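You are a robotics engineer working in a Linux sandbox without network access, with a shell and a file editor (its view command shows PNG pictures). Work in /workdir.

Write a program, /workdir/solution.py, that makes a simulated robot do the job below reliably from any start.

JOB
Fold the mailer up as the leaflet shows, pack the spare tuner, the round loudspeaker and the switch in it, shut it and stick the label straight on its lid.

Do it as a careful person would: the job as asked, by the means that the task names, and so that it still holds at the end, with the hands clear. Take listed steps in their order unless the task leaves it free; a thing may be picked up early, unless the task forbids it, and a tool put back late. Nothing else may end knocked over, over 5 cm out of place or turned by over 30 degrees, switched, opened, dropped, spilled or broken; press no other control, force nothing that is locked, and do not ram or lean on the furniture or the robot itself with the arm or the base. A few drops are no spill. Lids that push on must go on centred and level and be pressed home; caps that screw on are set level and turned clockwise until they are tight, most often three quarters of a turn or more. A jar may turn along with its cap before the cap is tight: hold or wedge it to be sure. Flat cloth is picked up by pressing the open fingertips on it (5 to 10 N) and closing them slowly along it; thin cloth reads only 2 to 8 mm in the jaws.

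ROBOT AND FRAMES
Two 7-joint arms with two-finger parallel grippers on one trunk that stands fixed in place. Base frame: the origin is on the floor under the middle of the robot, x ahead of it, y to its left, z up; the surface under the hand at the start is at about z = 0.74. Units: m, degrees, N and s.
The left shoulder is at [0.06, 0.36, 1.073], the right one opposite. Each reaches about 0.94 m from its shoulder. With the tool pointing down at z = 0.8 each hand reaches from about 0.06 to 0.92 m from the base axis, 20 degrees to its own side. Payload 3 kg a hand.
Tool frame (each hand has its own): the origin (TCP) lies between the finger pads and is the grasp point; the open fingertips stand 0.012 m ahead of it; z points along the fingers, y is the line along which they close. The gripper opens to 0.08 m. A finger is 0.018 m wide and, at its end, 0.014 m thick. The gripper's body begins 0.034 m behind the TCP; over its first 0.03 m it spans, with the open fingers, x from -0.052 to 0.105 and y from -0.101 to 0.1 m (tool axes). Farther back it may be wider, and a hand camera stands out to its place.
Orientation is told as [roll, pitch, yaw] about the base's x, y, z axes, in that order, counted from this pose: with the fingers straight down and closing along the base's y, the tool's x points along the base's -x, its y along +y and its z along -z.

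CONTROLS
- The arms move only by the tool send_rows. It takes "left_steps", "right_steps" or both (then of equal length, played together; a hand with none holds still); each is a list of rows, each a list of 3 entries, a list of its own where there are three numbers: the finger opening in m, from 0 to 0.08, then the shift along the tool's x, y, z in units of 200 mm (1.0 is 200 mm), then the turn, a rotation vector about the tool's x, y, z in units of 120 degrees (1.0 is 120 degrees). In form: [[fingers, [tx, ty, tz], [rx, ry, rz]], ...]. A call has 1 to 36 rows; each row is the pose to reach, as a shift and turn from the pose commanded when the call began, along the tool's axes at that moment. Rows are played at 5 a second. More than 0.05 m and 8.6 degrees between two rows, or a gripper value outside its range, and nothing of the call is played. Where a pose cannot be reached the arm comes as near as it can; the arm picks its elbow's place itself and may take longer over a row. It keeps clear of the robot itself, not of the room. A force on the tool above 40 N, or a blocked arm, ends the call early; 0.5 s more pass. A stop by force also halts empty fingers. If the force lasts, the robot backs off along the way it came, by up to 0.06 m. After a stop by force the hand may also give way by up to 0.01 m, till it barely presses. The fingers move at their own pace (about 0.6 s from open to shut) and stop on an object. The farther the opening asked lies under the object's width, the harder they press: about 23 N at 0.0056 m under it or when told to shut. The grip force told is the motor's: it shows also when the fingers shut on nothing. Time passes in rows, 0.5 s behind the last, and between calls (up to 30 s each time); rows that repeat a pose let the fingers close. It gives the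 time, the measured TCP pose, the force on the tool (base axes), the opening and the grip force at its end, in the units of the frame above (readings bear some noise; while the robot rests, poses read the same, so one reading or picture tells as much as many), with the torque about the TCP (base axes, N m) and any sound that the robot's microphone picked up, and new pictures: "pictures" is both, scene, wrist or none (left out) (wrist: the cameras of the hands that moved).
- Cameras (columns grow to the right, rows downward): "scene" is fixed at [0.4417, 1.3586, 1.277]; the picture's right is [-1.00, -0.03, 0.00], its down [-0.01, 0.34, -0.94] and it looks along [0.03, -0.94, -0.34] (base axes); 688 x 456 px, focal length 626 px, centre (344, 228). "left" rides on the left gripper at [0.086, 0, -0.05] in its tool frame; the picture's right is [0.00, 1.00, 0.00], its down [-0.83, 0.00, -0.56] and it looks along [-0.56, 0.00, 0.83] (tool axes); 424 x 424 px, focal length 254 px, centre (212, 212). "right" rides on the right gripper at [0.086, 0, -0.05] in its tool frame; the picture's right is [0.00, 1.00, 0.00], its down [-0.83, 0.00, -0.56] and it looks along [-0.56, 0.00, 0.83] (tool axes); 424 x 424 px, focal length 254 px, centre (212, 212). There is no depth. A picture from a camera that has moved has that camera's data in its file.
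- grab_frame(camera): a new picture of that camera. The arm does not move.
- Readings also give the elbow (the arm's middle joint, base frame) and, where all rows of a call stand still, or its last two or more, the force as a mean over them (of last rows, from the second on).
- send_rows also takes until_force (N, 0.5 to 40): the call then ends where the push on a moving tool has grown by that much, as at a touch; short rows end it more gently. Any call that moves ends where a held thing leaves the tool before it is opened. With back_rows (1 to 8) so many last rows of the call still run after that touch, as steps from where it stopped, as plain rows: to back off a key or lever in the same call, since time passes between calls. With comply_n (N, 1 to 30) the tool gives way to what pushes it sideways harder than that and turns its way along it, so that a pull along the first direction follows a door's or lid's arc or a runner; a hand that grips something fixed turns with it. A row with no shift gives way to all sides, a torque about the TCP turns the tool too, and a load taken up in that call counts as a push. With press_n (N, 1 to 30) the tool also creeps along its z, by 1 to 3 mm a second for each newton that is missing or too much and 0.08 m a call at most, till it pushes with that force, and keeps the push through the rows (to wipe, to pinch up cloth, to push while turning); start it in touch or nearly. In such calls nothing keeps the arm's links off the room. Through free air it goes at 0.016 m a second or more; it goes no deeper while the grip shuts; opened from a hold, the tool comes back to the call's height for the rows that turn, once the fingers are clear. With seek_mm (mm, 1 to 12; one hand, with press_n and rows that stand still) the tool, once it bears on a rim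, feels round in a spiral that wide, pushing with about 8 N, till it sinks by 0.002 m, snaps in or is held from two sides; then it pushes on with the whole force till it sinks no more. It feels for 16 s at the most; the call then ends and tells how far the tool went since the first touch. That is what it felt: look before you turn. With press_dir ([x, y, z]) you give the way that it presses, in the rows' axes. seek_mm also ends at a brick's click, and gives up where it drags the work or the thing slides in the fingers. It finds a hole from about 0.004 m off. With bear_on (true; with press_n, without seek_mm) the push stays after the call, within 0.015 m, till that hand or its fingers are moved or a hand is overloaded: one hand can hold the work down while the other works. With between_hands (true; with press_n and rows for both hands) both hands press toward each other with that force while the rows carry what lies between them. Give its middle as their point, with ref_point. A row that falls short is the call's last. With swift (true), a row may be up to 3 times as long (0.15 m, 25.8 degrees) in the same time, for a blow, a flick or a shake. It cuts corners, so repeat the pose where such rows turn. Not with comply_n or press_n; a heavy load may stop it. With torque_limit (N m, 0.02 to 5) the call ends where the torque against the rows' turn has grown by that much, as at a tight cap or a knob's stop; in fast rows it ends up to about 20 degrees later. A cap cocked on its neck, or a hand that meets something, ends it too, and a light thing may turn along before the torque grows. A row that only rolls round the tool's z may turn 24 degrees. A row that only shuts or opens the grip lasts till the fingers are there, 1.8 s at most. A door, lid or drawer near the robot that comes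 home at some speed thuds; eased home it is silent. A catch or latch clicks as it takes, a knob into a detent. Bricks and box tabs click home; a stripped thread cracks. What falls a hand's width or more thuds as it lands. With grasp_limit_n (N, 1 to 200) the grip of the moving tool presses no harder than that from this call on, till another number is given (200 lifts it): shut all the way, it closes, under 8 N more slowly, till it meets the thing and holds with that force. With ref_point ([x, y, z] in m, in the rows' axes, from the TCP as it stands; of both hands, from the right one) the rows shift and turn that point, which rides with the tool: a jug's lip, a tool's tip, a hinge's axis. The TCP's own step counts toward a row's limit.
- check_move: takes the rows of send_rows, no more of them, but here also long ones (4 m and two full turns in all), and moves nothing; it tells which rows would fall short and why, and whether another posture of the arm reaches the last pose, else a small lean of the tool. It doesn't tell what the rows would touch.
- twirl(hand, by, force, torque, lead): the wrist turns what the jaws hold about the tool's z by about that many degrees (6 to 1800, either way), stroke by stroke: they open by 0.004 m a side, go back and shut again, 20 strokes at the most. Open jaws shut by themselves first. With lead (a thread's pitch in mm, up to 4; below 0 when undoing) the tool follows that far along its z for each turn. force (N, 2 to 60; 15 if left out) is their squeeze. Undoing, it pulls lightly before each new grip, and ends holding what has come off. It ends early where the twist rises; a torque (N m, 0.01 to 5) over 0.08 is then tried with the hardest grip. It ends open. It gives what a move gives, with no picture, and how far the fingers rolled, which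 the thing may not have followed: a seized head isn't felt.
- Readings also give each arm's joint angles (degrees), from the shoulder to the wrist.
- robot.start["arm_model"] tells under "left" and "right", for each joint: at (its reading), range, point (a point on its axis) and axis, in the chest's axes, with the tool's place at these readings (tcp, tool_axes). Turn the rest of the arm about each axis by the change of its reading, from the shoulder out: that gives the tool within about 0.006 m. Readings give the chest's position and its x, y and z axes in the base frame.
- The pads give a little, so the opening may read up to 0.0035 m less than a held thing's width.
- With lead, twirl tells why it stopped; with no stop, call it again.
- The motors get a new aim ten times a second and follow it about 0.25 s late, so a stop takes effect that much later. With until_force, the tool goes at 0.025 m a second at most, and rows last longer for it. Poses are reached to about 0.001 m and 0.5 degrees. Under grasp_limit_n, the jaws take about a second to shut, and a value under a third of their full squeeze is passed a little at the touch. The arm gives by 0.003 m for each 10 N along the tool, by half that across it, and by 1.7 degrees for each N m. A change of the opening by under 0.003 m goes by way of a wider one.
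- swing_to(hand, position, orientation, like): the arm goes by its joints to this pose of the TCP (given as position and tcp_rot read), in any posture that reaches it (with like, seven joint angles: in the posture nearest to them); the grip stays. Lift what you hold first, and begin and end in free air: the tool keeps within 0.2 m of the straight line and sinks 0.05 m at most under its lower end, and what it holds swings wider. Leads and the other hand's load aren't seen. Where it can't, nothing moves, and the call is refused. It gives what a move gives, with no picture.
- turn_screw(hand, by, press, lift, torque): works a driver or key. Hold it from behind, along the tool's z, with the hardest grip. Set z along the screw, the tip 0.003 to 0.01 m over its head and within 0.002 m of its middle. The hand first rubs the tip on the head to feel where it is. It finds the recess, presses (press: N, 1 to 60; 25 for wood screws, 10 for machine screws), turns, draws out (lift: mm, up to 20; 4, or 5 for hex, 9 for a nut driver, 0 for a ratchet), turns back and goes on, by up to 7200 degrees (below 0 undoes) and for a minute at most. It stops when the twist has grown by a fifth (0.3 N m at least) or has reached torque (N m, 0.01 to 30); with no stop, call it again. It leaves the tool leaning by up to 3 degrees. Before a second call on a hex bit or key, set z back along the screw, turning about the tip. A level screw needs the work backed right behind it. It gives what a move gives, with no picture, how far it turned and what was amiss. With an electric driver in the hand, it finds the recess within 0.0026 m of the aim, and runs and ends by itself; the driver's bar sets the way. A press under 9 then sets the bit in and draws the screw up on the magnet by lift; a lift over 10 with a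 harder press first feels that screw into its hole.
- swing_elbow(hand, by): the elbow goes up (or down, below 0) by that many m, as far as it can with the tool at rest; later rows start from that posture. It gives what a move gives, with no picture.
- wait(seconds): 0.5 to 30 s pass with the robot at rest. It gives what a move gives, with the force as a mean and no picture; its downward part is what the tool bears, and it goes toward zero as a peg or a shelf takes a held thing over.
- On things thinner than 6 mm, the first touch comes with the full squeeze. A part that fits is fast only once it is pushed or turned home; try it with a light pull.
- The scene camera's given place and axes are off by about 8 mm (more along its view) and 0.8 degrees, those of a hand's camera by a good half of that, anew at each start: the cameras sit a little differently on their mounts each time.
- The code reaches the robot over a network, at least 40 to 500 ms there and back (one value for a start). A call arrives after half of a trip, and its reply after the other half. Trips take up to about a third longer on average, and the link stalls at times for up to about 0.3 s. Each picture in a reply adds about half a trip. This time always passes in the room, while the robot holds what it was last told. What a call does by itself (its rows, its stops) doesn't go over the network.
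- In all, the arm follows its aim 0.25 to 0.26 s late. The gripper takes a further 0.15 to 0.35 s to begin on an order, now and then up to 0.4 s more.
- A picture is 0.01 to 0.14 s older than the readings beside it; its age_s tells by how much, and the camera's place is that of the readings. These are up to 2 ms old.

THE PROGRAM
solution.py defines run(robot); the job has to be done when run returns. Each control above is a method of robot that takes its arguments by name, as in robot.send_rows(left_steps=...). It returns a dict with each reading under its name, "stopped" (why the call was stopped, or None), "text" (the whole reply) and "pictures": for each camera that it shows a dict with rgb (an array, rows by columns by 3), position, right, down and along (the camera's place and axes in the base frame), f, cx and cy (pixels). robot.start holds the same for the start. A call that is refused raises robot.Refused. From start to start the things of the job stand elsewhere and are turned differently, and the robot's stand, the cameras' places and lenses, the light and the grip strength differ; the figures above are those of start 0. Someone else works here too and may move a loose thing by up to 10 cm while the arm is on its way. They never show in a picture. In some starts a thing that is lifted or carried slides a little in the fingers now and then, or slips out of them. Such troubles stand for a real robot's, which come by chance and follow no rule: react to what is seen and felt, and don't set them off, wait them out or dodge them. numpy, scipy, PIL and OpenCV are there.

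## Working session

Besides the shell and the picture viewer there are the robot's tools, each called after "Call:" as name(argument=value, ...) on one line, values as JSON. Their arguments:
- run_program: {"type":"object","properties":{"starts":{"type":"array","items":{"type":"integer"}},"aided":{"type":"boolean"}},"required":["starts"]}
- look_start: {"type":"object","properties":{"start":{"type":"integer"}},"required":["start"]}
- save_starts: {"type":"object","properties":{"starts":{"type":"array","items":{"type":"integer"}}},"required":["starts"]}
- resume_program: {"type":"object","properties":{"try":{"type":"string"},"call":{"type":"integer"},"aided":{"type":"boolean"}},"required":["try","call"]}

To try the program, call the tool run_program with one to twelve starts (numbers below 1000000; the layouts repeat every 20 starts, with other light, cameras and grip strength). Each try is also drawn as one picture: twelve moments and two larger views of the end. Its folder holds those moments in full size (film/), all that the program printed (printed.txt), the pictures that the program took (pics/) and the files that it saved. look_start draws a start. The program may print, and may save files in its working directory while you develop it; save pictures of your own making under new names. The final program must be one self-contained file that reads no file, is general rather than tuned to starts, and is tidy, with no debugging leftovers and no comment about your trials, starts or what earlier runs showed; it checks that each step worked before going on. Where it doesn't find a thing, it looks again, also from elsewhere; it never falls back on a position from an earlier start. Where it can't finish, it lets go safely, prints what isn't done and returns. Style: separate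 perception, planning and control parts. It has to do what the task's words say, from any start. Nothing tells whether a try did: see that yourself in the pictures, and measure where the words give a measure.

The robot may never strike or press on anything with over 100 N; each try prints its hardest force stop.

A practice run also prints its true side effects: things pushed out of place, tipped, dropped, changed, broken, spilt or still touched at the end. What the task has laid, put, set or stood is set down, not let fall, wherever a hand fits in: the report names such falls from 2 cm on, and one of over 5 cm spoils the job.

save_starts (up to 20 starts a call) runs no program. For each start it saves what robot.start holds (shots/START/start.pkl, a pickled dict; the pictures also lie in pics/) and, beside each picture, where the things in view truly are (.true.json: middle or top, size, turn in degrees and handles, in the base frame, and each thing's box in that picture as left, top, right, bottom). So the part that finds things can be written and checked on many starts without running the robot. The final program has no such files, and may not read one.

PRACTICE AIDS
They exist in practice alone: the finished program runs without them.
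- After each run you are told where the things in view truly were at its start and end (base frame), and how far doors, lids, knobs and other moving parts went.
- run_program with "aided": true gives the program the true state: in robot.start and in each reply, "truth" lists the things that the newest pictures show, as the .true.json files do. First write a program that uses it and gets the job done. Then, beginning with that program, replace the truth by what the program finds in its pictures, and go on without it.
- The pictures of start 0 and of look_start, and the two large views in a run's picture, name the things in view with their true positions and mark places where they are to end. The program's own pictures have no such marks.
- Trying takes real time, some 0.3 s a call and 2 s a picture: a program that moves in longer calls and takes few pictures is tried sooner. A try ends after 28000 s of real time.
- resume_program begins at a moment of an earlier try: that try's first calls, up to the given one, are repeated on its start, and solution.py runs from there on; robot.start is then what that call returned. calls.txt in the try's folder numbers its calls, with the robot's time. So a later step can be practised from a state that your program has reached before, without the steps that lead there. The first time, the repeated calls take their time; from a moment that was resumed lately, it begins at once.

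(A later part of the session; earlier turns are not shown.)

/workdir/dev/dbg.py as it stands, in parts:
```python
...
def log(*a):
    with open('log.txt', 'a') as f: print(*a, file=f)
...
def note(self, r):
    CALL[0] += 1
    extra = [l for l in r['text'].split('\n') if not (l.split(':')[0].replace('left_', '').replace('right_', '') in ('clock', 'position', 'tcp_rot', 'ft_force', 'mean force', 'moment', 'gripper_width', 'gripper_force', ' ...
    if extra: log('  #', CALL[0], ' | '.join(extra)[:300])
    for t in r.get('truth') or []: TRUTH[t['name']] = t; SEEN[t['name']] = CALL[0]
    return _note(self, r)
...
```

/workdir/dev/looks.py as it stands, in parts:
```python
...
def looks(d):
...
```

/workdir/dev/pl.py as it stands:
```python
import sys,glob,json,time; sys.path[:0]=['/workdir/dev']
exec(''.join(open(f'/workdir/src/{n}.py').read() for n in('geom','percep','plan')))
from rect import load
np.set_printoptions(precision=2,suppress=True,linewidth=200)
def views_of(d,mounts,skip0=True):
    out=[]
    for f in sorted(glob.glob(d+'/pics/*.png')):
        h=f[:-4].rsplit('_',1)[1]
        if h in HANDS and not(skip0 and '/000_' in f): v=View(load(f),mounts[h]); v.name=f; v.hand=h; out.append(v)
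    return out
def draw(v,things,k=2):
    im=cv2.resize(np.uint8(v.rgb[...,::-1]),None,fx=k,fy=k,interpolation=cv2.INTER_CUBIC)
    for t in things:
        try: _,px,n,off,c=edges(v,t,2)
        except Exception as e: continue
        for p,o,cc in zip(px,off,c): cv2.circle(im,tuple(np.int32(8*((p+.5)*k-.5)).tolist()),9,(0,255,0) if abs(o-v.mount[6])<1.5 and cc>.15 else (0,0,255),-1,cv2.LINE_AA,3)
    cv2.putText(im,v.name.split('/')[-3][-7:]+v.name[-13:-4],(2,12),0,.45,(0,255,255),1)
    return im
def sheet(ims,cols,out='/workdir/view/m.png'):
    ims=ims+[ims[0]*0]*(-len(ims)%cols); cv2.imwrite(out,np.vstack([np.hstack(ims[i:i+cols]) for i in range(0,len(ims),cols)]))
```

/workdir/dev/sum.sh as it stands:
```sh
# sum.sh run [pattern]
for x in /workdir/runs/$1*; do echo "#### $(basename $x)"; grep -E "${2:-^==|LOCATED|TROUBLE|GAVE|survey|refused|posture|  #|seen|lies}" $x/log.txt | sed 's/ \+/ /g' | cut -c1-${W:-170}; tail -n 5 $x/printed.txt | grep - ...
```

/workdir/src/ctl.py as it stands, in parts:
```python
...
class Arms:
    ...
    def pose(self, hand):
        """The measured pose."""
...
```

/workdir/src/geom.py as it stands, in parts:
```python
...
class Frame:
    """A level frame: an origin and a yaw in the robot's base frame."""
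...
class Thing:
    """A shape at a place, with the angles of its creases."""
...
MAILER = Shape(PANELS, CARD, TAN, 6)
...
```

```bash
cd /workdir; W=200 sh dev/sum.sh 072 'BAD|TROUBLE|GAVE|refused|check|  #|clicks|^== end|label|grips' | grep -v "held thing left\|heard"
```

```text
#### 072_start1
 clicks 2
 clicks 2
 part grips [(0.6, 'left', 0), (0.8, 'left', 1), (0.9, 'left', 2)]
 part grips [(0.4, 'left', 0), (1.2, 'left', 1)]
 # 357 stopped in row 3 (left hand): the force on the tool changed by as much as was asked; the commanded pose now lies on the row's line, as far along as the tool got
 part grips [(0.6, 'left', 0), (3.5, 'left', 1)]
TROUBLE the left hand does not hold the switch [ 29.2 29.8 15.9 126. 9.1 16. 33.8] [ 0.8 -39.4 0.3 157.4 0.1 61.8 0.1]
 part grips [(1.2, 'left', 0), (1.6, 'left', 1)]
 # 427 stopped in row 3 (left hand): the force on the tool changed by as much as was asked; the commanded pose now lies on the row's line, as far along as the tool got
 label grips [(5.8, 'right', 46, 30), (6.0, 'right', 56, -50), (6.7, 'right', 46, -50)]
 label grips [(5.8, 'right', 46, 30), (6.0, 'right', 56, -50), (6.7, 'right', 46, -50)]
 # 553 stopped in row 5 (left hand): the force on the tool passed its limit at 40 N (the readings are from after the stop); the commanded pose is now the measured one
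TROUBLE stopped in row 5 (left hand): the force on the tool passed its limit at 40 N (the readings are from after the stop); the commanded pose is now the measured one [ 12.2 50.6 28.2 74.8 -16.7 79.1
 # 573 stopped in row 5 (left hand): the force on the tool passed its limit at 40 N (the readings are from after the stop); the commanded pose is now the measured one
TROUBLE stopped in row 5 (left hand): the force on the tool passed its limit at 40 N (the readings are from after the stop); the commanded pose is now the measured one [ 8.9 62.8 42.2 59.5 -31.9 88.9 
 # 593 stopped in row 5 (left hand): the force on the tool passed its limit at 40 N (the readings are from after the stop); the commanded pose is now the measured one
TROUBLE stopped in row 5 (left hand): the force on the tool passed its limit at 40 N (the readings are from after the stop); the commanded pose is now the measured one [ 8.7 65.2 45.1 56.6 -35.1 91. -
GAVE UP three attempts failed
#### 072_start2
 # 42 stopped in row 4 (right hand): the force on the tool passed its limit at 40 N (the readings are from after the stop); the commanded pose is now the measured one
 # 43 stopped in row 10 (right hand): the force on the tool passed its limit at 40 N (the readings are from after the stop); the commanded pose is now the measured one
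 # 46 left hand out of reach, approached as far as the arm can: row 12 (row 12: the arm would meet the other arm; short by 0.003 m and 0.0 degrees)
TROUBLE left hand out of reach, approached as far as the arm can [ 72.7 17.5 -4.3 152.6 6.5 10.2 -113. ] [ 1.4 31. 36.3 141.5 -23.2 27.2 -126.6]
 # 48 stopped in row 3 (right hand): the force on the tool passed its limit at 40 N (the readings are from after the stop); the commanded pose is now the measured one
 # 49 left hand out of reach, approached as far as the arm can: row 1 (row 1: the arm would meet the other arm; short by 0.013 m and 0.0 degrees)
 # 50 left hand out of reach, approached as far as the arm can: row 1 (row 1: the arm would meet the other arm; short by 0.038 m and 0.0 degrees)
 # 67 left hand out of reach, approached as far as the arm can: row 5 (row 5: the arm would meet the other arm; short by 0.024 m and 0.0 degrees)
TROUBLE left hand out of reach, approached as far as the arm can [-28.5 46. 89. 151. -65.4 52.3 -63.3] [ 0.1 30.4 37.4 141. -21. 28.7 -127.6]
 # 93 stopped in row 5 (left hand): the force on the tool passed its limit at 40 N (the readings are from after the stop); the commanded pose is now the measured one
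GAVE UP three attempts failed
#### 072_start3
 clicks 2
 clicks 2
 part grips [(1.4, 'left', 3), (2.8, 'left', 1), (3.2, 'left', 2)]
 # 336 stopped in row 3 (left hand): the force on the tool changed by as much as was asked; the commanded pose now lies on the row's line, as far along as the tool got
 part grips [(0.6, 'left', 0), (0.8, 'left', 1)]
 # 362 stopped in row 3 (left hand): the force on the tool changed by as much as was asked; the commanded pose now lies on the row's line, as far along as the tool got
 part grips [(1.7, 'left', 0), (2.2, 'left', 1)]
TROUBLE the left hand does not hold the switch [ -89.6 55.6 66.9 153.2 -92.8 49.6 -103.2] [-10.7 -31.5 0. 151.9 0.1 59.7 -0.2]
 part grips [(0.7, 'left', 0), (1.0, 'left', 1)]
 label grips [(5.6, 'right', 56, 50), (6.5, 'right', 46, 50), (9.2, 'left', 34, 0.1)]
== stick the label on call 596 clock 1386.0
 label grips [(5.7, 'right', 56, 50), (6.6, 'right', 46, 50), (9.3, 'left', 34, 0.1)]
[608] 1416.2 gripped [ -4. -21.6 11.2] F[2.3 1. 9.1] g4.7 label [1.2 0.4 8. ] -0 tilt 0 [0.815, 0.831]
[610] 1418.8 pull [ -3.1 -23.3 15.5] F[ 0.1 6. -13.8] g0.4 label [ 2.1 -1.4 10. ] -0 tilt 0 [0.816, 0.835]
[630] 1527.9 waited [ -4.2 -24.6 19.1] F[0. 0. 0.1] g0.4 label [ 0.8 -1. 11. ] -0 tilt 6 [0.815, 0.836]
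[632] 1532.4 up [ -4.3 -24.3 68.8] F[-1.2 -0.1 0.3] g0.4 label [ 0.8 -3.2 48. ] -0 tilt 39 [0.839, 0.887]
[638] 1547.8 laid [ -4.6 -26. 20.2] F[0.3 0. 0. ] g0.4 label [-1.1 -3.2 11.5] -1 tilt 6 [0.796, 0.817]
[645] 1564.3 off [ -4.6 -50.6 38.1] F[ 0. -0.1 0.1] g5.9 label [ -1.8 -27.2 19.5] 0 tilt 33 [0.796, 0.834]
== press the label down call 652 clock 1576.8
TROUBLE the label is not seen on the lid [ 31.8 8.7 9.1 101.7 -9.3 76.5 -46.5] [ 5.5 -30.8 0.3 151.5 0. 59.1 -0.2]
TROUBLE the label is not seen on the lid [ 34.5 8.9 6.2 101.4 -8.8 76.7 -46.8] [ 6.3 -30.5 -0.6 151.1 -0.5 59.6 0.4]
TROUBLE the label is not seen on the lid [ 35.8 8.6 4.8 101.6 -8.5 76.5 -46.9] [ 5.7 -30.5 0. 151.2 -0.2 59.5 0.1]
GAVE UP three attempts failed
#### 072_start4
 # 45 stopped in row 3 (left hand): the force on the tool passed its limit at 40 N (the readings are from after the stop); the commanded pose is now the measured one
TROUBLE the fingers slipped off the front wall [ -22.5 49.9 56. 134.3 -54.7 43.8 -109.7] [ 43.6 21.5 16.7 150.1 -33.4 10.8 -81.2]
 # 48 stopped in row 3 (left hand): the force on the tool passed its limit at 40 N (the readings are from after the stop); the commanded pose is now the measured one
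 # 219 the right forearm leant on something, up to 15 N | stopped in row 21 (right hand): the arm was blocked (forearm on something outside); the commanded pose is now the measured one
TROUBLE stopped in row 21 (right hand): the arm was blocked (forearm on something outside); the commanded pose is now the measured one [ 51.6 -59.2 -44.3 156.7 -38.2 76.9 33.9] [-42.2 51.7 56. 132.7 -
 # 220 the right forearm leant on something, up to 17 N
 # 221 the right forearm leant on something, up to 40 N | hardest press of base, trunk or arm so far: 34 N | stopped in row 2 (right hand): the arm was blocked; the commanded pose is now the measured 
 # 222 hardest press of base, trunk or arm so far: 34 N
 # 223 hardest press of base, trunk or arm so far: 34 N
 # 224 hardest press of base, trunk or arm so far: 34 N
 # 225 hardest press of base, trunk or arm so far: 34 N
 # 227 hardest press of base, trunk or arm so far: 34 N
 # 228 hardest press of base, trunk or arm so far: 34 N
 # 230 hardest press of base, trunk or arm so far: 34 N
 # 231 hardest press of base, trunk or arm so far: 34 N
 # 233 hardest press of base, trunk or arm so far: 34 N
 # 234 hardest press of base, trunk or arm so far: 34 N
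 # 235 hardest press of base, trunk or arm so far: 34 N
 # 236 hardest press of base, trunk or arm so far: 34 N
 # 237 hardest press of base, trunk or arm so far: 34 N
 # 238 hardest press of base, trunk or arm so far: 34 N
 # 239 hardest press of base, trunk or arm so far: 34 N
 # 240 hardest press of base, trunk or arm so far: 34 N
 # 241 hardest press of base, trunk or arm so far: 34 N
 # 243 hardest press of base, trunk or arm so far: 34 N
 # 244 hardest press of base, trunk or arm so far: 34 N
 # 245 hardest press of base, trunk or arm so far: 34 N
 # 246 hardest press of base, trunk or arm so far: 34 N
 # 247 hardest press of base, trunk or arm so far: 34 N
 # 249 hardest press of base, trunk or arm so far: 34 N
 # 250 hardest press of base, trunk or arm so far: 34 N
 # 252 hardest press of base, trunk or arm so far: 34 N
 # 253 hardest press of base, trunk or arm so far: 34 N
 # 254 hardest press of base, trunk or arm so far: 34 N
 # 255 hardest press of base, trunk or arm so far: 34 N
 # 256 hardest press of base, trunk or arm so far: 34 N
 # 257 hardest press of base, trunk or arm so far: 34 N
 # 258 hardest press of base, trunk or arm so far: 34 N
 # 259 hardest press of base, trunk or arm so far: 34 N
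 # 260 hardest press of base, trunk or arm so far: 34 N
 # 262 hardest press of base, trunk or arm so far: 34 N
 # 263 hardest press of base, trunk or arm so far: 34 N
 # 264 hardest press of base, trunk or arm so far: 34 N
 # 265 hardest press of base, trunk or arm so far: 34 N
 # 266 hardest press of base, trunk or arm so far: 34 N
 # 268 hardest press of base, trunk or arm so far: 34 N
 # 269 hardest press of base, trunk or arm so far: 34 N
 # 270 hardest press of base, trunk or arm so far: 34 N
 # 271 hardest press of base, trunk or arm so far: 34 N
 # 272 hardest press of base, trunk or arm so far: 34 N
 # 273 hardest press of base, trunk or arm so far: 34 N
 # 274 hardest press of base, trunk or arm so far: 34 N
 # 276 hardest press of base, trunk or arm so far: 34 N
 # 277 hardest press of base, trunk or arm so far: 34 N
 # 278 hardest press of base, trunk or arm so far: 34 N
 # 279 hardest press of base, trunk or arm so far: 34 N
 # 280 hardest press of base, trunk or arm so far: 34 N
 # 281 hardest press of base, trunk or arm so far: 34 N
 # 282 hardest press of base, trunk or arm so far: 34 N
 # 283 hardest press of base, trunk or arm so far: 34 N
 # 284 hardest press of base, trunk or arm so far: 34 N
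 # 285 hardest press of base, trunk or arm so far: 34 N
 # 286 hardest press of base, trunk or arm so far: 34 N
 # 288 hardest press of base, trunk or arm so far: 34 N
 # 289 hardest press of base, trunk or arm so far: 34 N
 # 291 hardest press of base, trunk or arm so far: 34 N
 # 292 hardest press of base, trunk or arm so far: 34 N
 # 294 hardest press of base, trunk or arm so far: 34 N
 # 295 hardest press of base, trunk or arm so far: 34 N
 # 296 hardest press of base, trunk or arm so far: 34 N
 # 297 hardest press of base, trunk or arm so far: 34 N
 # 298 hardest press of base, trunk or arm so far: 34 N
 # 299 hardest press of base, trunk or arm so far: 34 N
 clicks 2
 # 300 hardest press of base, trunk or arm so far: 34 N
 # 301 hardest press of base, trunk or arm so far: 34 N
 # 302 hardest press of base, trunk or arm so far: 34 N
 # 304 hardest press of base, trunk or arm so far: 34 N
 # 305 hardest press of base, trunk or arm so far: 34 N
 # 306 hardest press of base, trunk or arm so far: 34 N
 # 307 hardest press of base, trunk or arm so far: 34 N
 # 308 hardest press of base, trunk or arm so far: 34 N
 # 309 hardest press of base, trunk or arm so far: 34 N
 # 310 hardest press of base, trunk or arm so far: 34 N
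 # 311 hardest press of base, trunk or arm so far: 34 N
 # 312 hardest press of base, trunk or arm so far: 34 N
 # 313 hardest press of base, trunk or arm so far: 34 N
 # 314 hardest press of base, trunk or arm so far: 34 N
 # 315 hardest press of base, trunk or arm so far: 34 N
 # 317 hardest press of base, trunk or arm so far: 34 N
 # 318 hardest press of base, trunk or arm so far: 34 N
 # 319 hardest press of base, trunk or arm so far: 34 N
 # 320 hardest press of base, trunk or arm so far: 34 N
 # 321 hardest press of base, trunk or arm so far: 34 N
 # 323 hardest press of base, trunk or arm so far: 34 N
 # 324 hardest press of base, trunk or arm so far: 34 N
 # 326 hardest press of base, trunk or arm so far: 34 N
 # 327 hardest press of base, trunk or arm so far: 34 N
 # 328 hardest press of base, trunk or arm so far: 34 N
 # 329 hardest press of base, trunk or arm so far: 34 N
 # 330 hardest press of base, trunk or arm so far: 34 N
 # 331 hardest press of base, trunk or arm so far: 34 N
 # 332 hardest press of base, trunk or arm so far: 34 N
 # 333 hardest press of base, trunk or arm so far: 34 N
 # 334 hardest press of base, trunk or arm so far: 34 N
 # 335 hardest press of base, trunk or arm so far: 34 N
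 # 337 hardest press of base, trunk or arm so far: 34 N
 # 338 hardest press of base, trunk or arm so far: 34 N
 # 339 hardest press of base, trunk or arm so far: 34 N
 # 340 hardest press of base, trunk or arm so far: 34 N
 # 341 hardest press of base, trunk or arm so far: 34 N
 # 342 hardest press of base, trunk or arm so far: 34 N
 # 343 hardest press of base, trunk or arm so far: 34 N
 # 344 hardest press of base, trunk or arm so far: 34 N
 # 345 hardest press of base, trunk or arm so far: 34 N
 # 346 hardest press of base, trunk or arm so far: 34 N
 # 347 hardest press of base, trunk or arm so far: 34 N
 # 349 hardest press of base, trunk or arm so far: 34 N
 # 350 hardest press of base, trunk or arm so far: 34 N
 # 352 hardest press of base, trunk or arm so far: 34 N
 # 354 hardest press of base, trunk or arm so far: 34 N
 # 355 hardest press of base, trunk or arm so far: 34 N
 # 356 hardest press of base, trunk or arm so far: 34 N
 # 357 hardest press of base, trunk or arm so far: 34 N
 # 358 hardest press of base, trunk or arm so far: 34 N
 # 359 hardest press of base, trunk or arm so far: 34 N
 clicks 2
 # 360 hardest press of base, trunk or arm so far: 34 N
 # 361 hardest press of base, trunk or arm so far: 34 N
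 # 362 hardest press of base, trunk or arm so far: 34 N
 # 363 hardest press of base, trunk or arm so far: 34 N
 # 365 hardest press of base, trunk or arm so far: 34 N
 # 366 hardest press of base, trunk or arm so far: 34 N
 # 367 hardest press of base, trunk or arm so far: 34 N
 part grips [(1.7, 'left', 3), (6.1, 'left', 1), (9.6, 'left', 2)]
 # 369 hardest press of base, trunk or arm so far: 34 N
 # 370 hardest press of base, trunk or arm so far: 34 N
 # 371 hardest press of base, trunk or arm so far: 34 N
 # 373 hardest press of base, trunk or arm so far: 34 N
 # 374 hardest press of base, trunk or arm so far: 34 N
 # 376 hardest press of base, trunk or arm so far: 34 N
 # 377 hardest press of base, trunk or arm so far: 34 N
 # 378 hardest press of base, trunk or arm so far: 34 N
 # 379 hardest press of base, trunk or arm so far: 34 N
 # 380 hardest press of base, trunk or arm so far: 34 N
 # 381 hardest press of base, trunk or arm so far: 34 N
 # 382 hardest press of base, trunk or arm so far: 34 N
 # 383 hardest press of base, trunk or arm so far: 34 N
 # 384 hardest press of base, trunk or arm so far: 34 N
 # 385 hardest press of base, trunk or arm so far: 34 N
 # 387 hardest press of base, trunk or arm so far: 34 N
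 # 388 hardest press of base, trunk or arm so far: 34 N
 # 390 hardest press of base, trunk or arm so far: 34 N
 # 391 hardest press of base, trunk or arm so far: 34 N
 # 392 hardest press of base, trunk or arm so far: 34 N
 # 394 hardest press of base, trunk or arm so far: 34 N
 # 395 hardest press of base, trunk or arm so far: 34 N
 # 396 hardest press of base, trunk or arm so far: 34 N
 # 398 hardest press of base, trunk or arm so far: 34 N
 # 399 hardest press of base, trunk or arm so far: 34 N
 part grips [(0.6, 'left', 1), (0.7, 'left', 0)]
 # 401 hardest press of base, trunk or arm so far: 34 N
 # 402 hardest press of base, trunk or arm so far: 34 N
 # 404 hardest press of base, trunk or arm so far: 34 N
 # 405 hardest press of base, trunk or arm so far: 34 N
 # 407 hardest press of base, trunk or arm so far: 34 N
 # 408 hardest press of base, trunk or arm so far: 34 N
 # 409 hardest press of base, trunk or arm so far: 34 N
 # 410 hardest press of base, trunk or arm so far: 34 N
 # 411 hardest press of base, trunk or arm so far: 34 N
 # 412 hardest press of base, trunk or arm so far: 34 N
 # 413 hardest press of base, trunk or arm so far: 34 N
 # 414 hardest press of base, trunk or arm so far: 34 N
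 # 415 hardest press of base, trunk or arm so far: 34 N
 # 416 hardest press of base, trunk or arm so far: 34 N
 # 418 hardest press of base, trunk or arm so far: 34 N
 # 419 hardest press of base, trunk or arm so far: 34 N
 # 421 hardest press of base, trunk or arm so far: 34 N
 # 422 hardest press of base, trunk or arm so far: 34 N
 # 423 hardest press of base, trunk or arm so far: 34 N
 part grips [(2.8, 'left', 0), (3.1, 'left', 1)]
 # 425 hardest press of base, trunk or arm so far: 34 N
 # 426 hardest press of base, trunk or arm so far: 34 N
 # 427 hardest press of base, trunk or arm so far: 34 N
 # 429 hardest press of base, trunk or arm so far: 34 N
 # 430 hardest press of base, trunk or arm so far: 34 N
 # 432 hardest press of base, trunk or arm so far: 34 N
 # 433 hardest press of base, trunk or arm so far: 34 N
 # 434 hardest press of base, trunk or arm so far: 34 N
 # 435 hardest press of base, trunk or arm so far: 34 N
 # 436 hardest press of base, trunk or arm so far: 34 N | stopped in row 3 (left hand): the force on the tool changed by as much as was asked; the commanded pose now lies on the row's line, as far alo
 # 437 hardest press of base, trunk or arm so far: 34 N
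 # 438 hardest press of base, trunk or arm so far: 34 N
 # 439 hardest press of base, trunk or arm so far: 34 N
 # 440 hardest press of base, trunk or arm so far: 34 N
 # 441 hardest press of base, trunk or arm so far: 34 N
 # 443 hardest press of base, trunk or arm so far: 34 N
 # 444 hardest press of base, trunk or arm so far: 34 N
 # 446 hardest press of base, trunk or arm so far: 34 N
 # 447 hardest press of base, trunk or arm so far: 34 N
 # 448 hardest press of base, trunk or arm so far: 34 N
 # 449 hardest press of base, trunk or arm so far: 34 N
 # 450 hardest press of base, trunk or arm so far: 34 N
 # 451 hardest press of base, trunk or arm so far: 34 N | stopped (left hand): the force on the tool passed its limit at 40 N (the readings are from after the stop); the commanded pose is now the meas
TROUBLE stopped (left hand): the force on the tool passed its limit at 40 N (the readings are from after the stop); the commanded pose is now the measured one [-26.3 24.2 64.7 121.3 -88.6 76.1 38.6] [
 # 452 hardest press of base, trunk or arm so far: 34 N
 # 453 hardest press of base, trunk or arm so far: 34 N
 # 454 hardest press of base, trunk or arm so far: 34 N
 # 455 hardest press of base, trunk or arm so far: 34 N
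 # 456 hardest press of base, trunk or arm so far: 34 N
 # 457 hardest press of base, trunk or arm so far: 34 N
 # 458 hardest press of base, trunk or arm so far: 34 N
 # 459 hardest press of base, trunk or arm so far: 34 N
 # 461 hardest press of base, trunk or arm so far: 34 N
 # 462 hardest press of base, trunk or arm so far: 34 N
 # 464 hardest press of base, trunk or arm so far: 34 N
 # 465 hardest press of base, trunk or arm so far: 34 N
 # 467 hardest press of base, trunk or arm so far: 34 N
 # 468 hardest press of base, trunk or arm so far: 34 N
 # 469 hardest press of base, trunk or arm so far: 34 N
 # 470 hardest press of base, trunk or arm so far: 34 N
 # 471 hardest press of base, trunk or arm so far: 34 N
 # 472 hardest press of base, trunk or arm so far: 34 N
 # 474 hardest press of base, trunk or arm so far: 34 N
 # 475 hardest press of base, trunk or arm so far: 34 N
 # 476 hardest press of base, trunk or arm so far: 34 N
 # 477 hardest press of base, trunk or arm so far: 34 N
 # 478 hardest press of base, trunk or arm so far: 34 N
 # 479 hardest press of base, trunk or arm so far: 34 N
 # 480 hardest press of base, trunk or arm so far: 34 N
 # 481 hardest press of base, trunk or arm so far: 34 N
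 # 482 hardest press of base, trunk or arm so far: 34 N
 # 483 hardest press of base, trunk or arm so far: 34 N
 # 484 hardest press of base, trunk or arm so far: 34 N
 # 485 hardest press of base, trunk or arm so far: 34 N
 # 486 hardest press of base, trunk or arm so far: 34 N
 # 488 hardest press of base, trunk or arm so far: 34 N
 # 489 hardest press of base, trunk or arm so far: 34 N
 # 491 hardest press of base, trunk or arm so far: 34 N
 # 493 hardest press of base, trunk or arm so far: 34 N
 # 494 hardest press of base, trunk or arm so far: 34 N
 # 495 hardest press of base, trunk or arm so far: 34 N
 # 496 hardest press of base, trunk or arm so far: 34 N
 # 497 hardest press of base, trunk or arm so far: 34 N
 # 498 hardest press of base, trunk or arm so far: 34 N
 # 500 hardest press of base, trunk or arm so far: 34 N
 # 501 hardest press of base, trunk or arm so far: 34 N
 # 502 hardest press of base, trunk or arm so far: 34 N
 # 503 hardest press of base, trunk or arm so far: 34 N
 # 504 hardest press of base, trunk or arm so far: 34 N
 # 505 hardest press of base, trunk or arm so far: 34 N
 # 506 hardest press of base, trunk or arm so far: 34 N
 # 507 hardest press of base, trunk or arm so far: 34 N
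 # 508 hardest press of base, trunk or arm so far: 34 N
 # 509 hardest press of base, trunk or arm so far: 34 N
 # 510 hardest press of base, trunk or arm so far: 34 N
 # 511 hardest press of base, trunk or arm so far: 34 N
 # 512 hardest press of base, trunk or arm so far: 34 N
 # 514 hardest press of base, trunk or arm so far: 34 N
 # 515 hardest press of base, trunk or arm so far: 34 N
 label grips [(4.4, 'left', 34, 0.1), (4.4, 'left', 34, -0.1), (4.5, 'left', 44, 0.1)]
 # 517 hardest press of base, trunk or arm so far: 34 N
 # 519 hardest press of base, trunk or arm so far: 34 N
 # 520 hardest press of base, trunk or arm so far: 34 N
 # 521 hardest press of base, trunk or arm so far: 34 N
 # 522 hardest press of base, trunk or arm so far: 34 N
 # 523 hardest press of base, trunk or arm so far: 34 N
 # 524 hardest press of base, trunk or arm so far: 34 N
 # 526 hardest press of base, trunk or arm so far: 34 N
 # 527 hardest press of base, trunk or arm so far: 34 N
 # 528 hardest press of base, trunk or arm so far: 34 N
 # 529 hardest press of base, trunk or arm so far: 34 N
 # 532 hardest press of base, trunk or arm so far: 34 N
 # 533 hardest press of base, trunk or arm so far: 34 N
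 # 534 hardest press of base, trunk or arm so far: 34 N
 # 535 hardest press of base, trunk or arm so far: 34 N
 # 536 hardest press of base, trunk or arm so far: 34 N
 # 537 hardest press of base, trunk or arm so far: 34 N
 # 538 hardest press of base, trunk or arm so far: 34 N
 # 539 hardest press of base, trunk or arm so far: 34 N
 # 540 hardest press of base, trunk or arm so far: 34 N
 # 541 hardest press of base, trunk or arm so far: 34 N
 # 542 hardest press of base, trunk or arm so far: 34 N
 # 543 hardest press of base, trunk or arm so far: 34 N
 # 545 hardest press of base, trunk or arm so far: 34 N
 # 546 hardest press of base, trunk or arm so far: 34 N
 # 548 hardest press of base, trunk or arm so far: 34 N
 # 550 hardest press of base, trunk or arm so far: 34 N
 # 551 hardest press of base, trunk or arm so far: 34 N
 # 553 hardest press of base, trunk or arm so far: 34 N
 # 555 hardest press of base, trunk or arm so far: 34 N
 # 556 hardest press of base, trunk or arm so far: 34 N
 # 558 hardest press of base, trunk or arm so far: 34 N
 # 560 hardest press of base, trunk or arm so far: 34 N
 # 562 hardest press of base, trunk or arm so far: 34 N
 # 563 hardest press of base, trunk or arm so far: 34 N
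 # 564 hardest press of base, trunk or arm so far: 34 N
 # 565 hardest press of base, trunk or arm so far: 34 N
 # 566 hardest press of base, trunk or arm so far: 34 N
 # 567 hardest press of base, trunk or arm so far: 34 N
 # 568 hardest press of base, trunk or arm so far: 34 N
 # 569 hardest press of base, trunk or arm so far: 34 N
 # 570 hardest press of base, trunk or arm so far: 34 N
 # 571 hardest press of base, trunk or arm so far: 34 N
 # 572 hardest press of base, trunk or arm so far: 34 N
 # 573 hardest press of base, trunk or arm so far: 34 N
 # 574 hardest press of base, trunk or arm so far: 34 N
 # 576 hardest press of base, trunk or arm so far: 34 N
 # 577 hardest press of base, trunk or arm so far: 34 N
 # 579 hardest press of base, trunk or arm so far: 34 N
 # 581 hardest press of base, trunk or arm so far: 34 N
 # 582 hardest press of base, trunk or arm so far: 34 N
 # 584 hardest press of base, trunk or arm so far: 34 N
 # 586 hardest press of base, trunk or arm so far: 34 N
 # 587 hardest press of base, trunk or arm so far: 34 N
 # 589 hardest press of base, trunk or arm so far: 34 N
 # 591 hardest press of base, trunk or arm so far: 34 N
 # 593 hardest press of base, trunk or arm so far: 34 N
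 # 594 hardest press of base, trunk or arm so far: 34 N
 # 595 hardest press of base, trunk or arm so far: 34 N
 # 596 hardest press of base, trunk or arm so far: 34 N
 # 597 hardest press of base, trunk or arm so far: 34 N
 # 598 hardest press of base, trunk or arm so far: 34 N
 # 599 hardest press of base, trunk or arm so far: 34 N
 # 600 hardest press of base, trunk or arm so far: 34 N
 # 601 hardest press of base, trunk or arm so far: 34 N
 # 602 hardest press of base, trunk or arm so far: 34 N
 # 603 hardest press of base, trunk or arm so far: 34 N
 # 604 hardest press of base, trunk or arm so far: 34 N
 # 605 hardest press of base, trunk or arm so far: 34 N
 # 607 hardest press of base, trunk or arm so far: 34 N
 # 608 hardest press of base, trunk or arm so far: 34 N
 # 610 hardest press of base, trunk or arm so far: 34 N
 # 612 hardest press of base, trunk or arm so far: 34 N
 # 613 hardest press of base, trunk or arm so far: 34 N
 # 615 hardest press of base, trunk or arm so far: 34 N
 # 617 hardest press of base, trunk or arm so far: 34 N
 # 618 hardest press of base, trunk or arm so far: 34 N
 # 620 hardest press of base, trunk or arm so far: 34 N
 # 622 hardest press of base, trunk or arm so far: 34 N
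 # 624 hardest press of base, trunk or arm so far: 34 N
 # 625 hardest press of base, trunk or arm so far: 34 N
 # 626 hardest press of base, trunk or arm so far: 34 N
 # 627 hardest press of base, trunk or arm so far: 34 N
 # 628 hardest press of base, trunk or arm so far: 34 N
 # 629 hardest press of base, trunk or arm so far: 34 N
 # 630 hardest press of base, trunk or arm so far: 34 N
 # 631 hardest press of base, trunk or arm so far: 34 N
 # 632 hardest press of base, trunk or arm so far: 34 N
 # 633 hardest press of base, trunk or arm so far: 34 N
 # 634 hardest press of base, trunk or arm so far: 34 N
 # 635 hardest press of base, trunk or arm so far: 34 N
 # 636 hardest press of base, trunk or arm so far: 34 N
 # 638 hardest press of base, trunk or arm so far: 34 N
 # 639 hardest press of base, trunk or arm so far: 34 N
[640] LOCATED 0.83 d(3.0,-1.9,0.4) l=92/81 BAD BOX
GAVE UP three attempts failed
```

```bash
cd /workdir && sed -i "s/'head pan, tilt')/'head pan, tilt', 'hardest press of base, trunk or arm so far')/" dev/dbg.py && cat > dev/sum.sh <<'E'
# sum.sh run [pattern]
for x in /workdir/runs/$1*; do echo "#### $(basename $x)"; grep -E "${2:-BAD|TROUBLE|GAVE|refused|check|  #|clicks [01]|^== end|label at}" $x/log.txt | grep -v "held thing left\|heard\|# [0-9]* hardest\|changed by as much" | sed 's/ \+/ /g; s/the force on the tool passed its limit at 40 N.*measured one/40N/; s/approached as far as the arm can//' | cut -c1-${W:-170} | head -${N:-14}; tail -n 5 $x/printed.txt | grep -A5 -i "error\|Traceback"; done
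E
cat > dev/lg.sh <<'E'
# lg.sh dir from-title [n lines]
grep -v "place \[\|# [0-9]* hardest" /workdir/runs/$1/log.txt | sed 's/ \+/ /g; s/the force on the tool passed its limit at 40 N.*measured one/40N/; s/approached as far as the arm can//; s/; the commanded pose.*//' | sed -n "/== $2/,\$p" | cut -c1-${W:-200} | head -${3:-40}
E
W=150 sh dev/lg.sh 072_start1 'pack the switch' 12;  W=150 sh dev/lg.sh 072_start3 'pack the switch' 12; grep -h "LOCATED.* l=\|LOCATED.*tf=" runs/072*/log.txt | cut -c1-100
```

```text
== pack the switch call 363 clock 842.1
 lever 0.94 1.52
 part grips [(0.6, 'left', 0), (3.5, 'left', 1)]
 seen switch [-9. -0.1 0. ] -1.3
[380] held l:[-360.5 23. 24. ] F[-0.1 -0.3 0. ] g21.3 | d(1.1,-0.7,-0.4) z-0 bw=88 lbe=90 lfe=90 liw=87 low=90 lwt=93 rwt=86
 # 381 stopped in row 20 (left hand): the held thing left the tool
TROUBLE the left hand does not hold the switch [ 29.2 29.8 15.9 126. 9.1 16. 33.8] [ 0.8 -39.4 0.3 157.4 0.1 61.8 0.1]
[391] LOCATED 0.92 d(0.4,-0.5,0.1) 
 lever 0.93 1.48
 posture right [ 90. -28. -54. 147. -54. 45. 75.] strain 3.7 [0.3 1.3 0. 0.1 0. 0. 1.1 0. 0.3 0.6]
[411] gripped r:[90.2 -27.7 42. ] F[-0.3 0.1 0. ] g9.3 | d(-0.3,-0.6,0.2) z-0 bw=88 fw=90 liw=87 rbe=90 rfe=90 riw=95 row=90 rwt=86
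[412] dragged r:[89.9 -28.1 42.3] F[0. 0.2 0.1] g9.4 | d(-0.3,-1.0,0.4) z0 bw=88 fw=90 rbe=90 rfe=90 riw=95 row=90 rwt=85
== pack the switch call 368 clock 888.7
 lever 1.02 2.20
 part grips [(1.7, 'left', 0), (2.2, 'left', 1)]
 seen switch [-9.9 0.1 0. ] 0.3
[385] held l:[-457.3 -92.3 24.9] F[0.1 0.1 0. ] g0.0 | d(0.2,0.3,-0.9) z-0 lbe=89 lfe=90 liw=87 low=90 lwt=93 rfe=90 row=90 rwt=84
TROUBLE the left hand does not hold the switch [ -89.6 55.6 66.9 153.2 -92.8 49.6 -103.2] [-10.7 -31.5 0. 151.9 0.1 59.7 -0.2]
[394] LOCATED 0.87 d(0.1,-0.1,-0.8) 
 lever 0.95 1.78
 part grips [(0.7, 'left', 0), (1.0, 'left', 1)]
 seen switch [-9.7 -0.5 0. ] 0.6
[411] held l:[-376.1 -39.9 24.3] F[-0.1 -0.1 0. ] g21.4 | d(0.0,0.2,-0.6) z-0 fw=90 lbe=89 lfe=90 liw=87 low=90 lwt=93 rwt=84
[414] down l:[47. -16.3 24.1] F[-1.2 0.7 2.3] g21.4 | d(0.1,-0.0,-0.6) z-0 bw=88 fw=90 lfe=90 liw=87 rbe=89 rfe=90 riw=95 row=90 rwt=84
[149] LOCATED 0.79 d(0.7,-1.3,0.4) rfe=96/95 rbe=95/95 tf=1/34
[515] LOCATED 0.75 d(0.6,-1.3,-0.1) tf=32/2
[545] LOCATED 0.88 d(1.5,-0.7,0.2) tf=57/49
[565] LOCATED 0.87 d(1.2,-0.7,0.4) l=-1/-1 tf=79/55
[585] LOCATED 0.88 d(1.3,-0.7,0.1) l=-0/1 tf=71/49
[605] LOCATED 0.86 d(1.0,-0.9,0.2) l=-1/-1
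[150] LOCATED 0.76 d(0.1,0.0,-0.3) tf=1/28 rbe=94/95 rfe=98/95
[503] LOCATED 0.87 d(-0.0,-0.4,-0.3) tf=31/30
[534] LOCATED 0.92 d(0.3,-0.3,-0.3) l=91/83
[565] LOCATED 0.91 d(0.2,-0.7,-0.3) l=91/80
[596] LOCATED 0.94 d(0.4,-1.0,-0.2) l=91/88
[547] LOCATED 0.84 d(2.0,-1.7,-0.2) tf=32/33
[578] LOCATED 0.86 d(2.0,-1.7,0.5) l=92/81
[609] LOCATED 0.84 d(2.3,-1.9,0.4) l=92/80
[640] LOCATED 0.83 d(3.0,-1.9,0.4) l=92/81 BAD BOX
```

```bash
cd /workdir && cat dev/looks.py dev/mont.py; ls runs/072_start1 runs/072_start1/pics | head -20
```

```text
exec(open('/workdir/dev/pl.py').read())
def looks(d):
    L=[json.loads(l) for l in open(d+'/looks.txt')]; M={h:np.zeros(7) for h in HANDS}; V=views_of(d,M); out=[]; k=0
    for l in L:
        vs=[]
        for p in l['places']:
            while np.linalg.norm(V[k].position-p)>0.01: k+=1
            vs.append(V[k]); k+=1
        for h in HANDS: M[h][:]=l['mounts'][h]
        l['views']=vs; l['T']={n[7:]:t['now'] for n,t in l['truth'].items() if 'now' in t and n.startswith('mailer ')}
        l['guess']=Thing(MAILER,Frame(*l['before']['box']),l['before']['angles']); out.append(l)
    return out
def short(n): return ''.join(x[0] for x in n.split())
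import sys
from PIL import Image, ImageDraw
def mont(files,out,cols=3,scale=1.0,crop=None):
    ims=[Image.open(f).convert('RGB') for f in files]
    if crop: ims=[i.crop(crop) for i in ims]
    ims=[i.resize((int(i.width*scale),int(i.height*scale)),Image.LANCZOS) for i in ims]
    w=max(i.width for i in ims); h=max(i.height for i in ims); rows=(len(ims)+cols-1)//cols
    W=Image.new('RGB',(w*cols,h*rows))
    for k,i in enumerate(ims):
        ImageDraw.Draw(i).text((3,3),files[k].split('/')[-1],fill=(255,255,0))
        W.paste(i,((k%cols)*w,(k//cols)*h))
    W.save(out)
if __name__=='__main__':
    mont(sys.argv[4:],sys.argv[1],int(sys.argv[2]),float(sys.argv[3]))
runs/072_start1:
calls.txt
film
film.png
log.txt
looks.txt
marks.txt
pics
printed.txt
solution.py

runs/072_start1/pics:
000_left.json
000_left.png
000_right.json
000_right.png
000_scene.json
000_scene.png
003_left.json
003_left.png
```

```bash
cd /workdir && cat dev/pl.py; cat > /tmp/a.py <<'E'
exec(open('/workdir/dev/looks.py').read())
ims=[]
for d,c in (('runs/072_start1',515),('runs/072_start1',149),('runs/072_start3',534)):
    l=[l for l in looks(d) if l['call']==c][0]
    t=Thing(MAILER,Frame(*l['true']),l['T'])
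    ims+=[draw(v,[t]) for v in l['views']]
sheet(ims,3)
E

```

```text
import sys,glob,json,time; sys.path[:0]=['/workdir/dev']
exec(''.join(open(f'/workdir/src/{n}.py').read() for n in('geom','percep','plan')))
from rect import load
np.set_printoptions(precision=2,suppress=True,linewidth=200)
def views_of(d,mounts,skip0=True):
    out=[]
    for f in sorted(glob.glob(d+'/pics/*.png')):
        h=f[:-4].rsplit('_',1)[1]
        if h in HANDS and not(skip0 and '/000_' in f): v=View(load(f),mounts[h]); v.name=f; v.hand=h; out.append(v)
    return out
def draw(v,things,k=2):
    im=cv2.resize(np.uint8(v.rgb[...,::-1]),None,fx=k,fy=k,interpolation=cv2.INTER_CUBIC)
    for t in things:
        try: _,px,n,off,c=edges(v,t,2)
        except Exception as e: continue
        for p,o,cc in zip(px,off,c): cv2.circle(im,tuple(np.int32(8*((p+.5)*k-.5)).tolist()),9,(0,255,0) if abs(o-v.mount[6])<1.5 and cc>.15 else (0,0,255),-1,cv2.LINE_AA,3)
    cv2.putText(im,v.name.split('/')[-3][-7:]+v.name[-13:-4],(2,12),0,.45,(0,255,255),1)
    return im
def sheet(ims,cols,out='/workdir/view/m.png'):
    ims=ims+[ims[0]*0]*(-len(ims)%cols); cv2.imwrite(out,np.vstack([np.hstack(ims[i:i+cols]) for i in range(0,len(ims),cols)]))
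```

```bash
cd /workdir && sed -i 's/draw(v,\[t\])/draw(v,[t],1)/; s/sheet(ims,3)/sheet(ims[::2]+ims[1::2],3)/' /tmp/a.py && python /tmp/a.py
```

```text
(no output)
```

View /workdir/view/m.png

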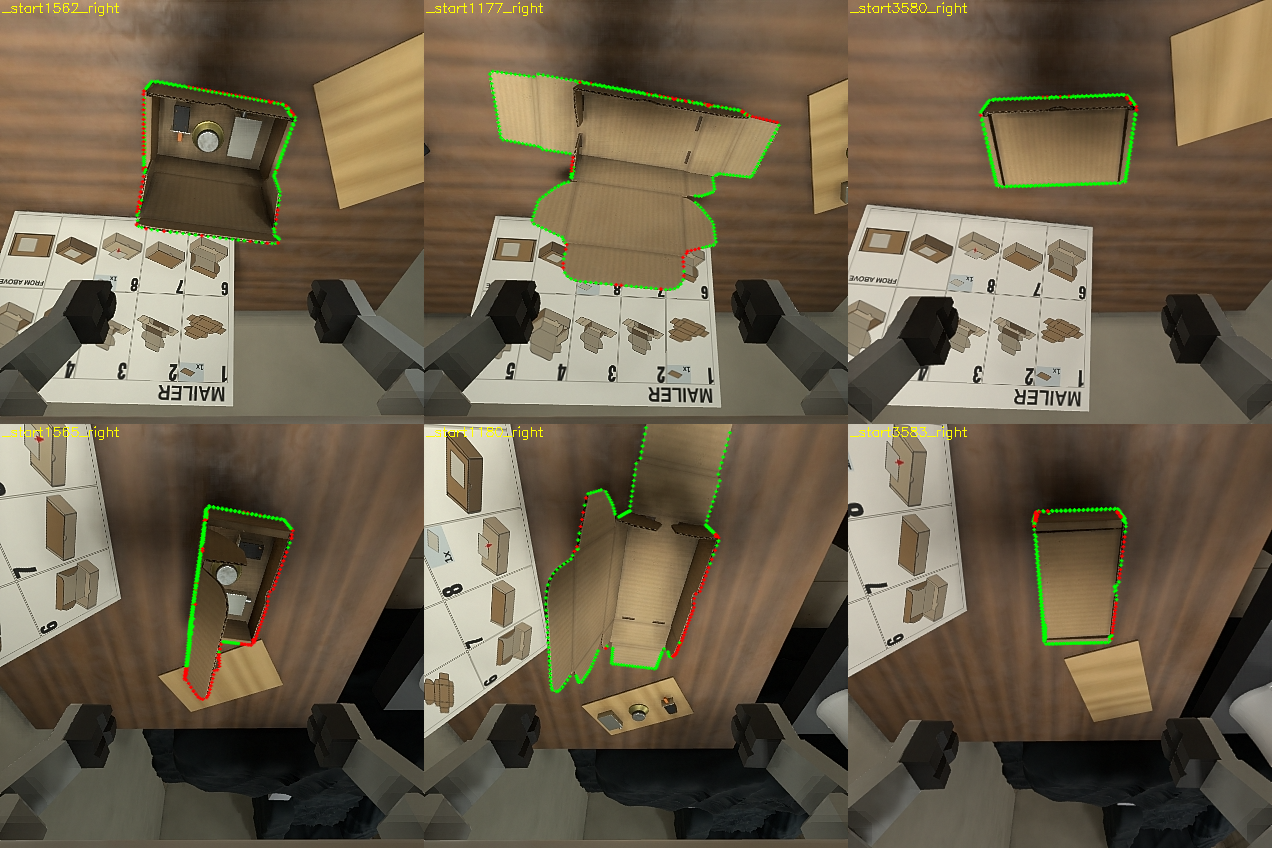

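```bash
cd /workdir && grep -A14 "== crease the" runs/072_start1/log.txt | grep "place \[" | cut -c1-120 | head -4; sed -n '/LOCATED.*tf=32\/2/,/== shut/p' runs/072_start1/log.txt | grep "place \[" | cut -c1-120| head; W=170 sh dev/lg.sh 072_start1 'shut the' 9; W=190 sh dev/lg.sh 072_start4 'close the right' 16;  W=190 sh dev/lg.sh 072_start4 'fold the left wing' 6; grep -n "^45[01] \|^21[89] " runs/072_start4/calls.txt | cut -c1-260
```

```text
     place [510.  45. 740. -90.] cost 0.2 crowd 0.0 [2.3 0.3 2.6 0.5 0.2]
     place [480. -75. 740. -90.] cost 0.5 crowd 0.0 [8.3 0.5 3.2 0.3 0.5]
     place [435. 120. 740. -90.] cost 0.6 crowd 0.0 [11.   0.2  3.   1.   0.1]
     place [ 570.  120.  740. -100.] cost 0.7 crowd 0.0 [1.3 0.2 1.9 1.7 0.2]
     place [495.  15. 740. -90.] cost 0.3 crowd 0.0 [3.  0.4 3.  0.4 0.2]
     place [450. 120. 740. -90.] cost 0.6 crowd 0.0 [4.8 0.2 2.9 1.  0.1]
     place [ 510. -105.  740.  -90.] cost 0.7 crowd 0.0 [15.1  0.6  3.6  0.2  1.1]
     place [390. -15. 740. -90.] cost 0.9 crowd 0.0 [10.1  0.5  3.2  0.4  0.2]
     place [555.  75. 740. -70.] cost 0.9 crowd 0.0 [30.8  0.3  0.5  0.5  0.2]
     place [ 570.  -15.  740. -110.] cost 1.0 crowd 0.0 [1.1 0.6 2.  0.5 1.5]
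     place [ 480.   60.  740. -120.] cost 1.3 crowd 0.0 [1.1 0.2 4.2 1.2 0.2]
     place [ 405. -165.  740.  -90.] cost 1.4 crowd 0.0 [82.4  0.6 33.4  1.6  0.8]
     place [465. -30. 740. -60.] cost 1.4 crowd 0.0 [200.2   0.4   1.3   0.4   0.2]
     place [ 465.  -60.  740. -120.] cost 1.5 crowd 0.0 [1.9 0.5 4.5 0.4 0.6]
== shut the lid call 545 clock 1228.0
 posture right [ 51. 9. -18. 117. -13. 46. 61.] strain 4.1 [0.5 0. 0. 0. 0. 0. 1.3 0. 0.1 0. ]
[550] alone r:[27.9 -49.5 127.4] F[0. -0.1 -0.4] g39.8 | d(1.4,-0.7,0.3) z-0 fw=90 llw=96 lwt=90 rbe=89 riw=97 rlw=96 row=90 rwt=82 tf=57
 # 553 stopped in row 5 (left hand): 40N
TROUBLE stopped in row 5 (left hand): 40N [ 12.2 50.6 28.2 74.8 -16.7 79.1 -159. ] [ 57.5 20.1 -19.7 129.8 -29. 23.3 85.4]
[565] LOCATED 0.87 d(1.2,-0.7,0.4) l=-1/-1 tf=79/55
 posture right [ 50. 12. -20. 113. -11. 47. 62.] strain 5.0 [0.2 0. 0. 0. 0. 0. 1.5 0. 0.1 0. ]
[570] alone r:[27.9 -49.1 127.6] F[0.1 -0.2 -0.2] g40.1 | d(1.2,-0.7,0.4) z-0 bw=84 fw=90 llw=96 lwt=90 rbe=89 riw=97 rlw=96 row=90 rwt=82 tf=79
 posture left [ 16. 56. 37. 44. -24. 106. -163.] strain 3.4 [0. 1.3 1.3 0. 0. 0.5 0.2 0. 0.1 0. ]
== close the right side call 212 clock 607.0
[217] gripped r:[62.4 -53.3 41.5] F[-0.1 0.1 0. ] g2.8 | d(2.0,0.5,0.1) z0 bw=71 fw=90 lfe=96 rbe=94 rfe=96
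[218] dragged r:[62.9 -52.5 41.8] F[0.3 0.1 0.1] g2.8 | d(2.9,1.3,-0.0) z0 bw=71 fw=89 lfe=96 rbe=94 rfe=96
 # 219 the right forearm leant on something, up to 15 N | stopped in row 21 (right hand): the arm was blocked (forearm on something outside)
TROUBLE stopped in row 21 (right hand): the arm was blocked (forearm on something outside)
 # 220 the right forearm leant on something, up to 17 N
 # 221 the right forearm leant on something, up to 40 N | hardest press of base, trunk or arm so far: 34 N | stopped in row 2 (right hand): the arm was blocked
[229] LOCATED 0.94 d(1.3,-0.6,0.2) row=20/20
[235] gripped r:[62.7 -53.3 42.5] F[-0.1 0.1 0.4] g2.7 | d(2.9,0.2,0.1) z-0 bw=71 fw=90 lfe=96 rbe=94 rfe=96 row=20
[236] dragged r:[63.1 -54.1 42.4] F[-0.4 -0.1 0.5] g2.7 | d(3.2,-0.4,0.1) z0 bw=71 fw=90 lfe=96 rbe=94 rfe=96 row=20
[245] gripped l:[-72.7 -54.5 41.6] F[-0. -0.1 0.1] g2.9 | d(2.2,-0.8,-0.0) z0 bw=71 fw=90 lbe=94 lfe=79 rfe=96
[251] 90 r:[109.7 -0.5 116.9] F[0.8 0.1 -0.4] g0.0 l:[-72.3 -54.3 41.2] F[-0.9 0.1 5.3] g2.9 | d(2.3,-0.6,0.0) z0 fw=90 lbe=94 lfe=79 rbe=94 rfe=96 riw=6 row=85 rwt=6
[252] (85, 70) r:[92.2 -0.1 79.8] F[-0. 0.5 1.4] g70.0 l:[-72.3 -54.3 41.2] F[-0.6 -0.1 5.6] g2.9 | d(2.2,-0.4,0.0) z-0 fw=90 lbe=94 lfe=79 rbe=102 rfe=98 riw=15 row=91 rwt=66
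[254] (132, 40) r:[76.5 0.3 46.4] F[1. 0.4 4.9] g40.1 l:[-72.3 -54.4 41.1] F[-0.5 0. 5. ] g2.9 | d(2.1,-0.4,0.1) z-0 bw=71 fw=90 lbe=94 lfe=79 rbe=96 rfe=98 riw=82 row=91 rwt=48
[256] (113, 49) r:[74.3 -0.7 56.9] F[0.5 -0.4 0.2] g49.4 l:[-72.3 -54.4 41.1] F[-0.9 -0. 5.1] g2.9 | d(2.3,-0.6,-0.0) z-0 bw=71 fw=90 lbe=94 lfe=79 rbe=90 rfe=98 riw=65 row=88 rwt=50
[264] (143, 34) r:[79. -1.2 38.4] F[0.3 -0.1 0.5] g34.5 l:[-50. 69.4 206.6] F[-0.1 0.1 -0. ] g0.3 | d(0.2,-1.6,0.5) z-0 bw=88 fw=80 rbe=89 rfe=90 riw=82 row=88 rwt=63
== fold the left wing call 442 clock 1123.0
 posture right [ 66. -13. -26. 144. -35. 36. 66.] strain 3.1 [0.1 0.5 0. 0.2 0. 0. 1. 0. 0.1 0. ]
[448] gripped r:[89.7 -27.9 42.5] F[-0. -0. 0.3] g9.3 | d(-0.2,0.2,0.3) z0 bw=88 fw=90 liw=87 rbe=90 rfe=90 riw=97 row=90 rwt=83
[449] dragged r:[89.1 -28.5 42.4] F[0.5 -1.3 4.3] g9.3 | d(-0.7,-0.1,0.2) z0 bw=88 fw=90 liw=87 rbe=90 rfe=90 riw=97 row=90 rwt=83
TROUBLE stopped (left hand): 40N [-26.3 24.2 64.7 121.3 -88.6 76.1 38.6] [ 39.7 33.5 -11.9 126.8 -58.1 -2.8 69.4]
[463] LOCATED 0.92 d(0.5,-0.6,0.2) llw=0/1
218:218 621.9 s send_rows
219:219 627.0 s send_rows
450:450 1141.2 s send_rows
451:451 1145.0 s swing_to
```

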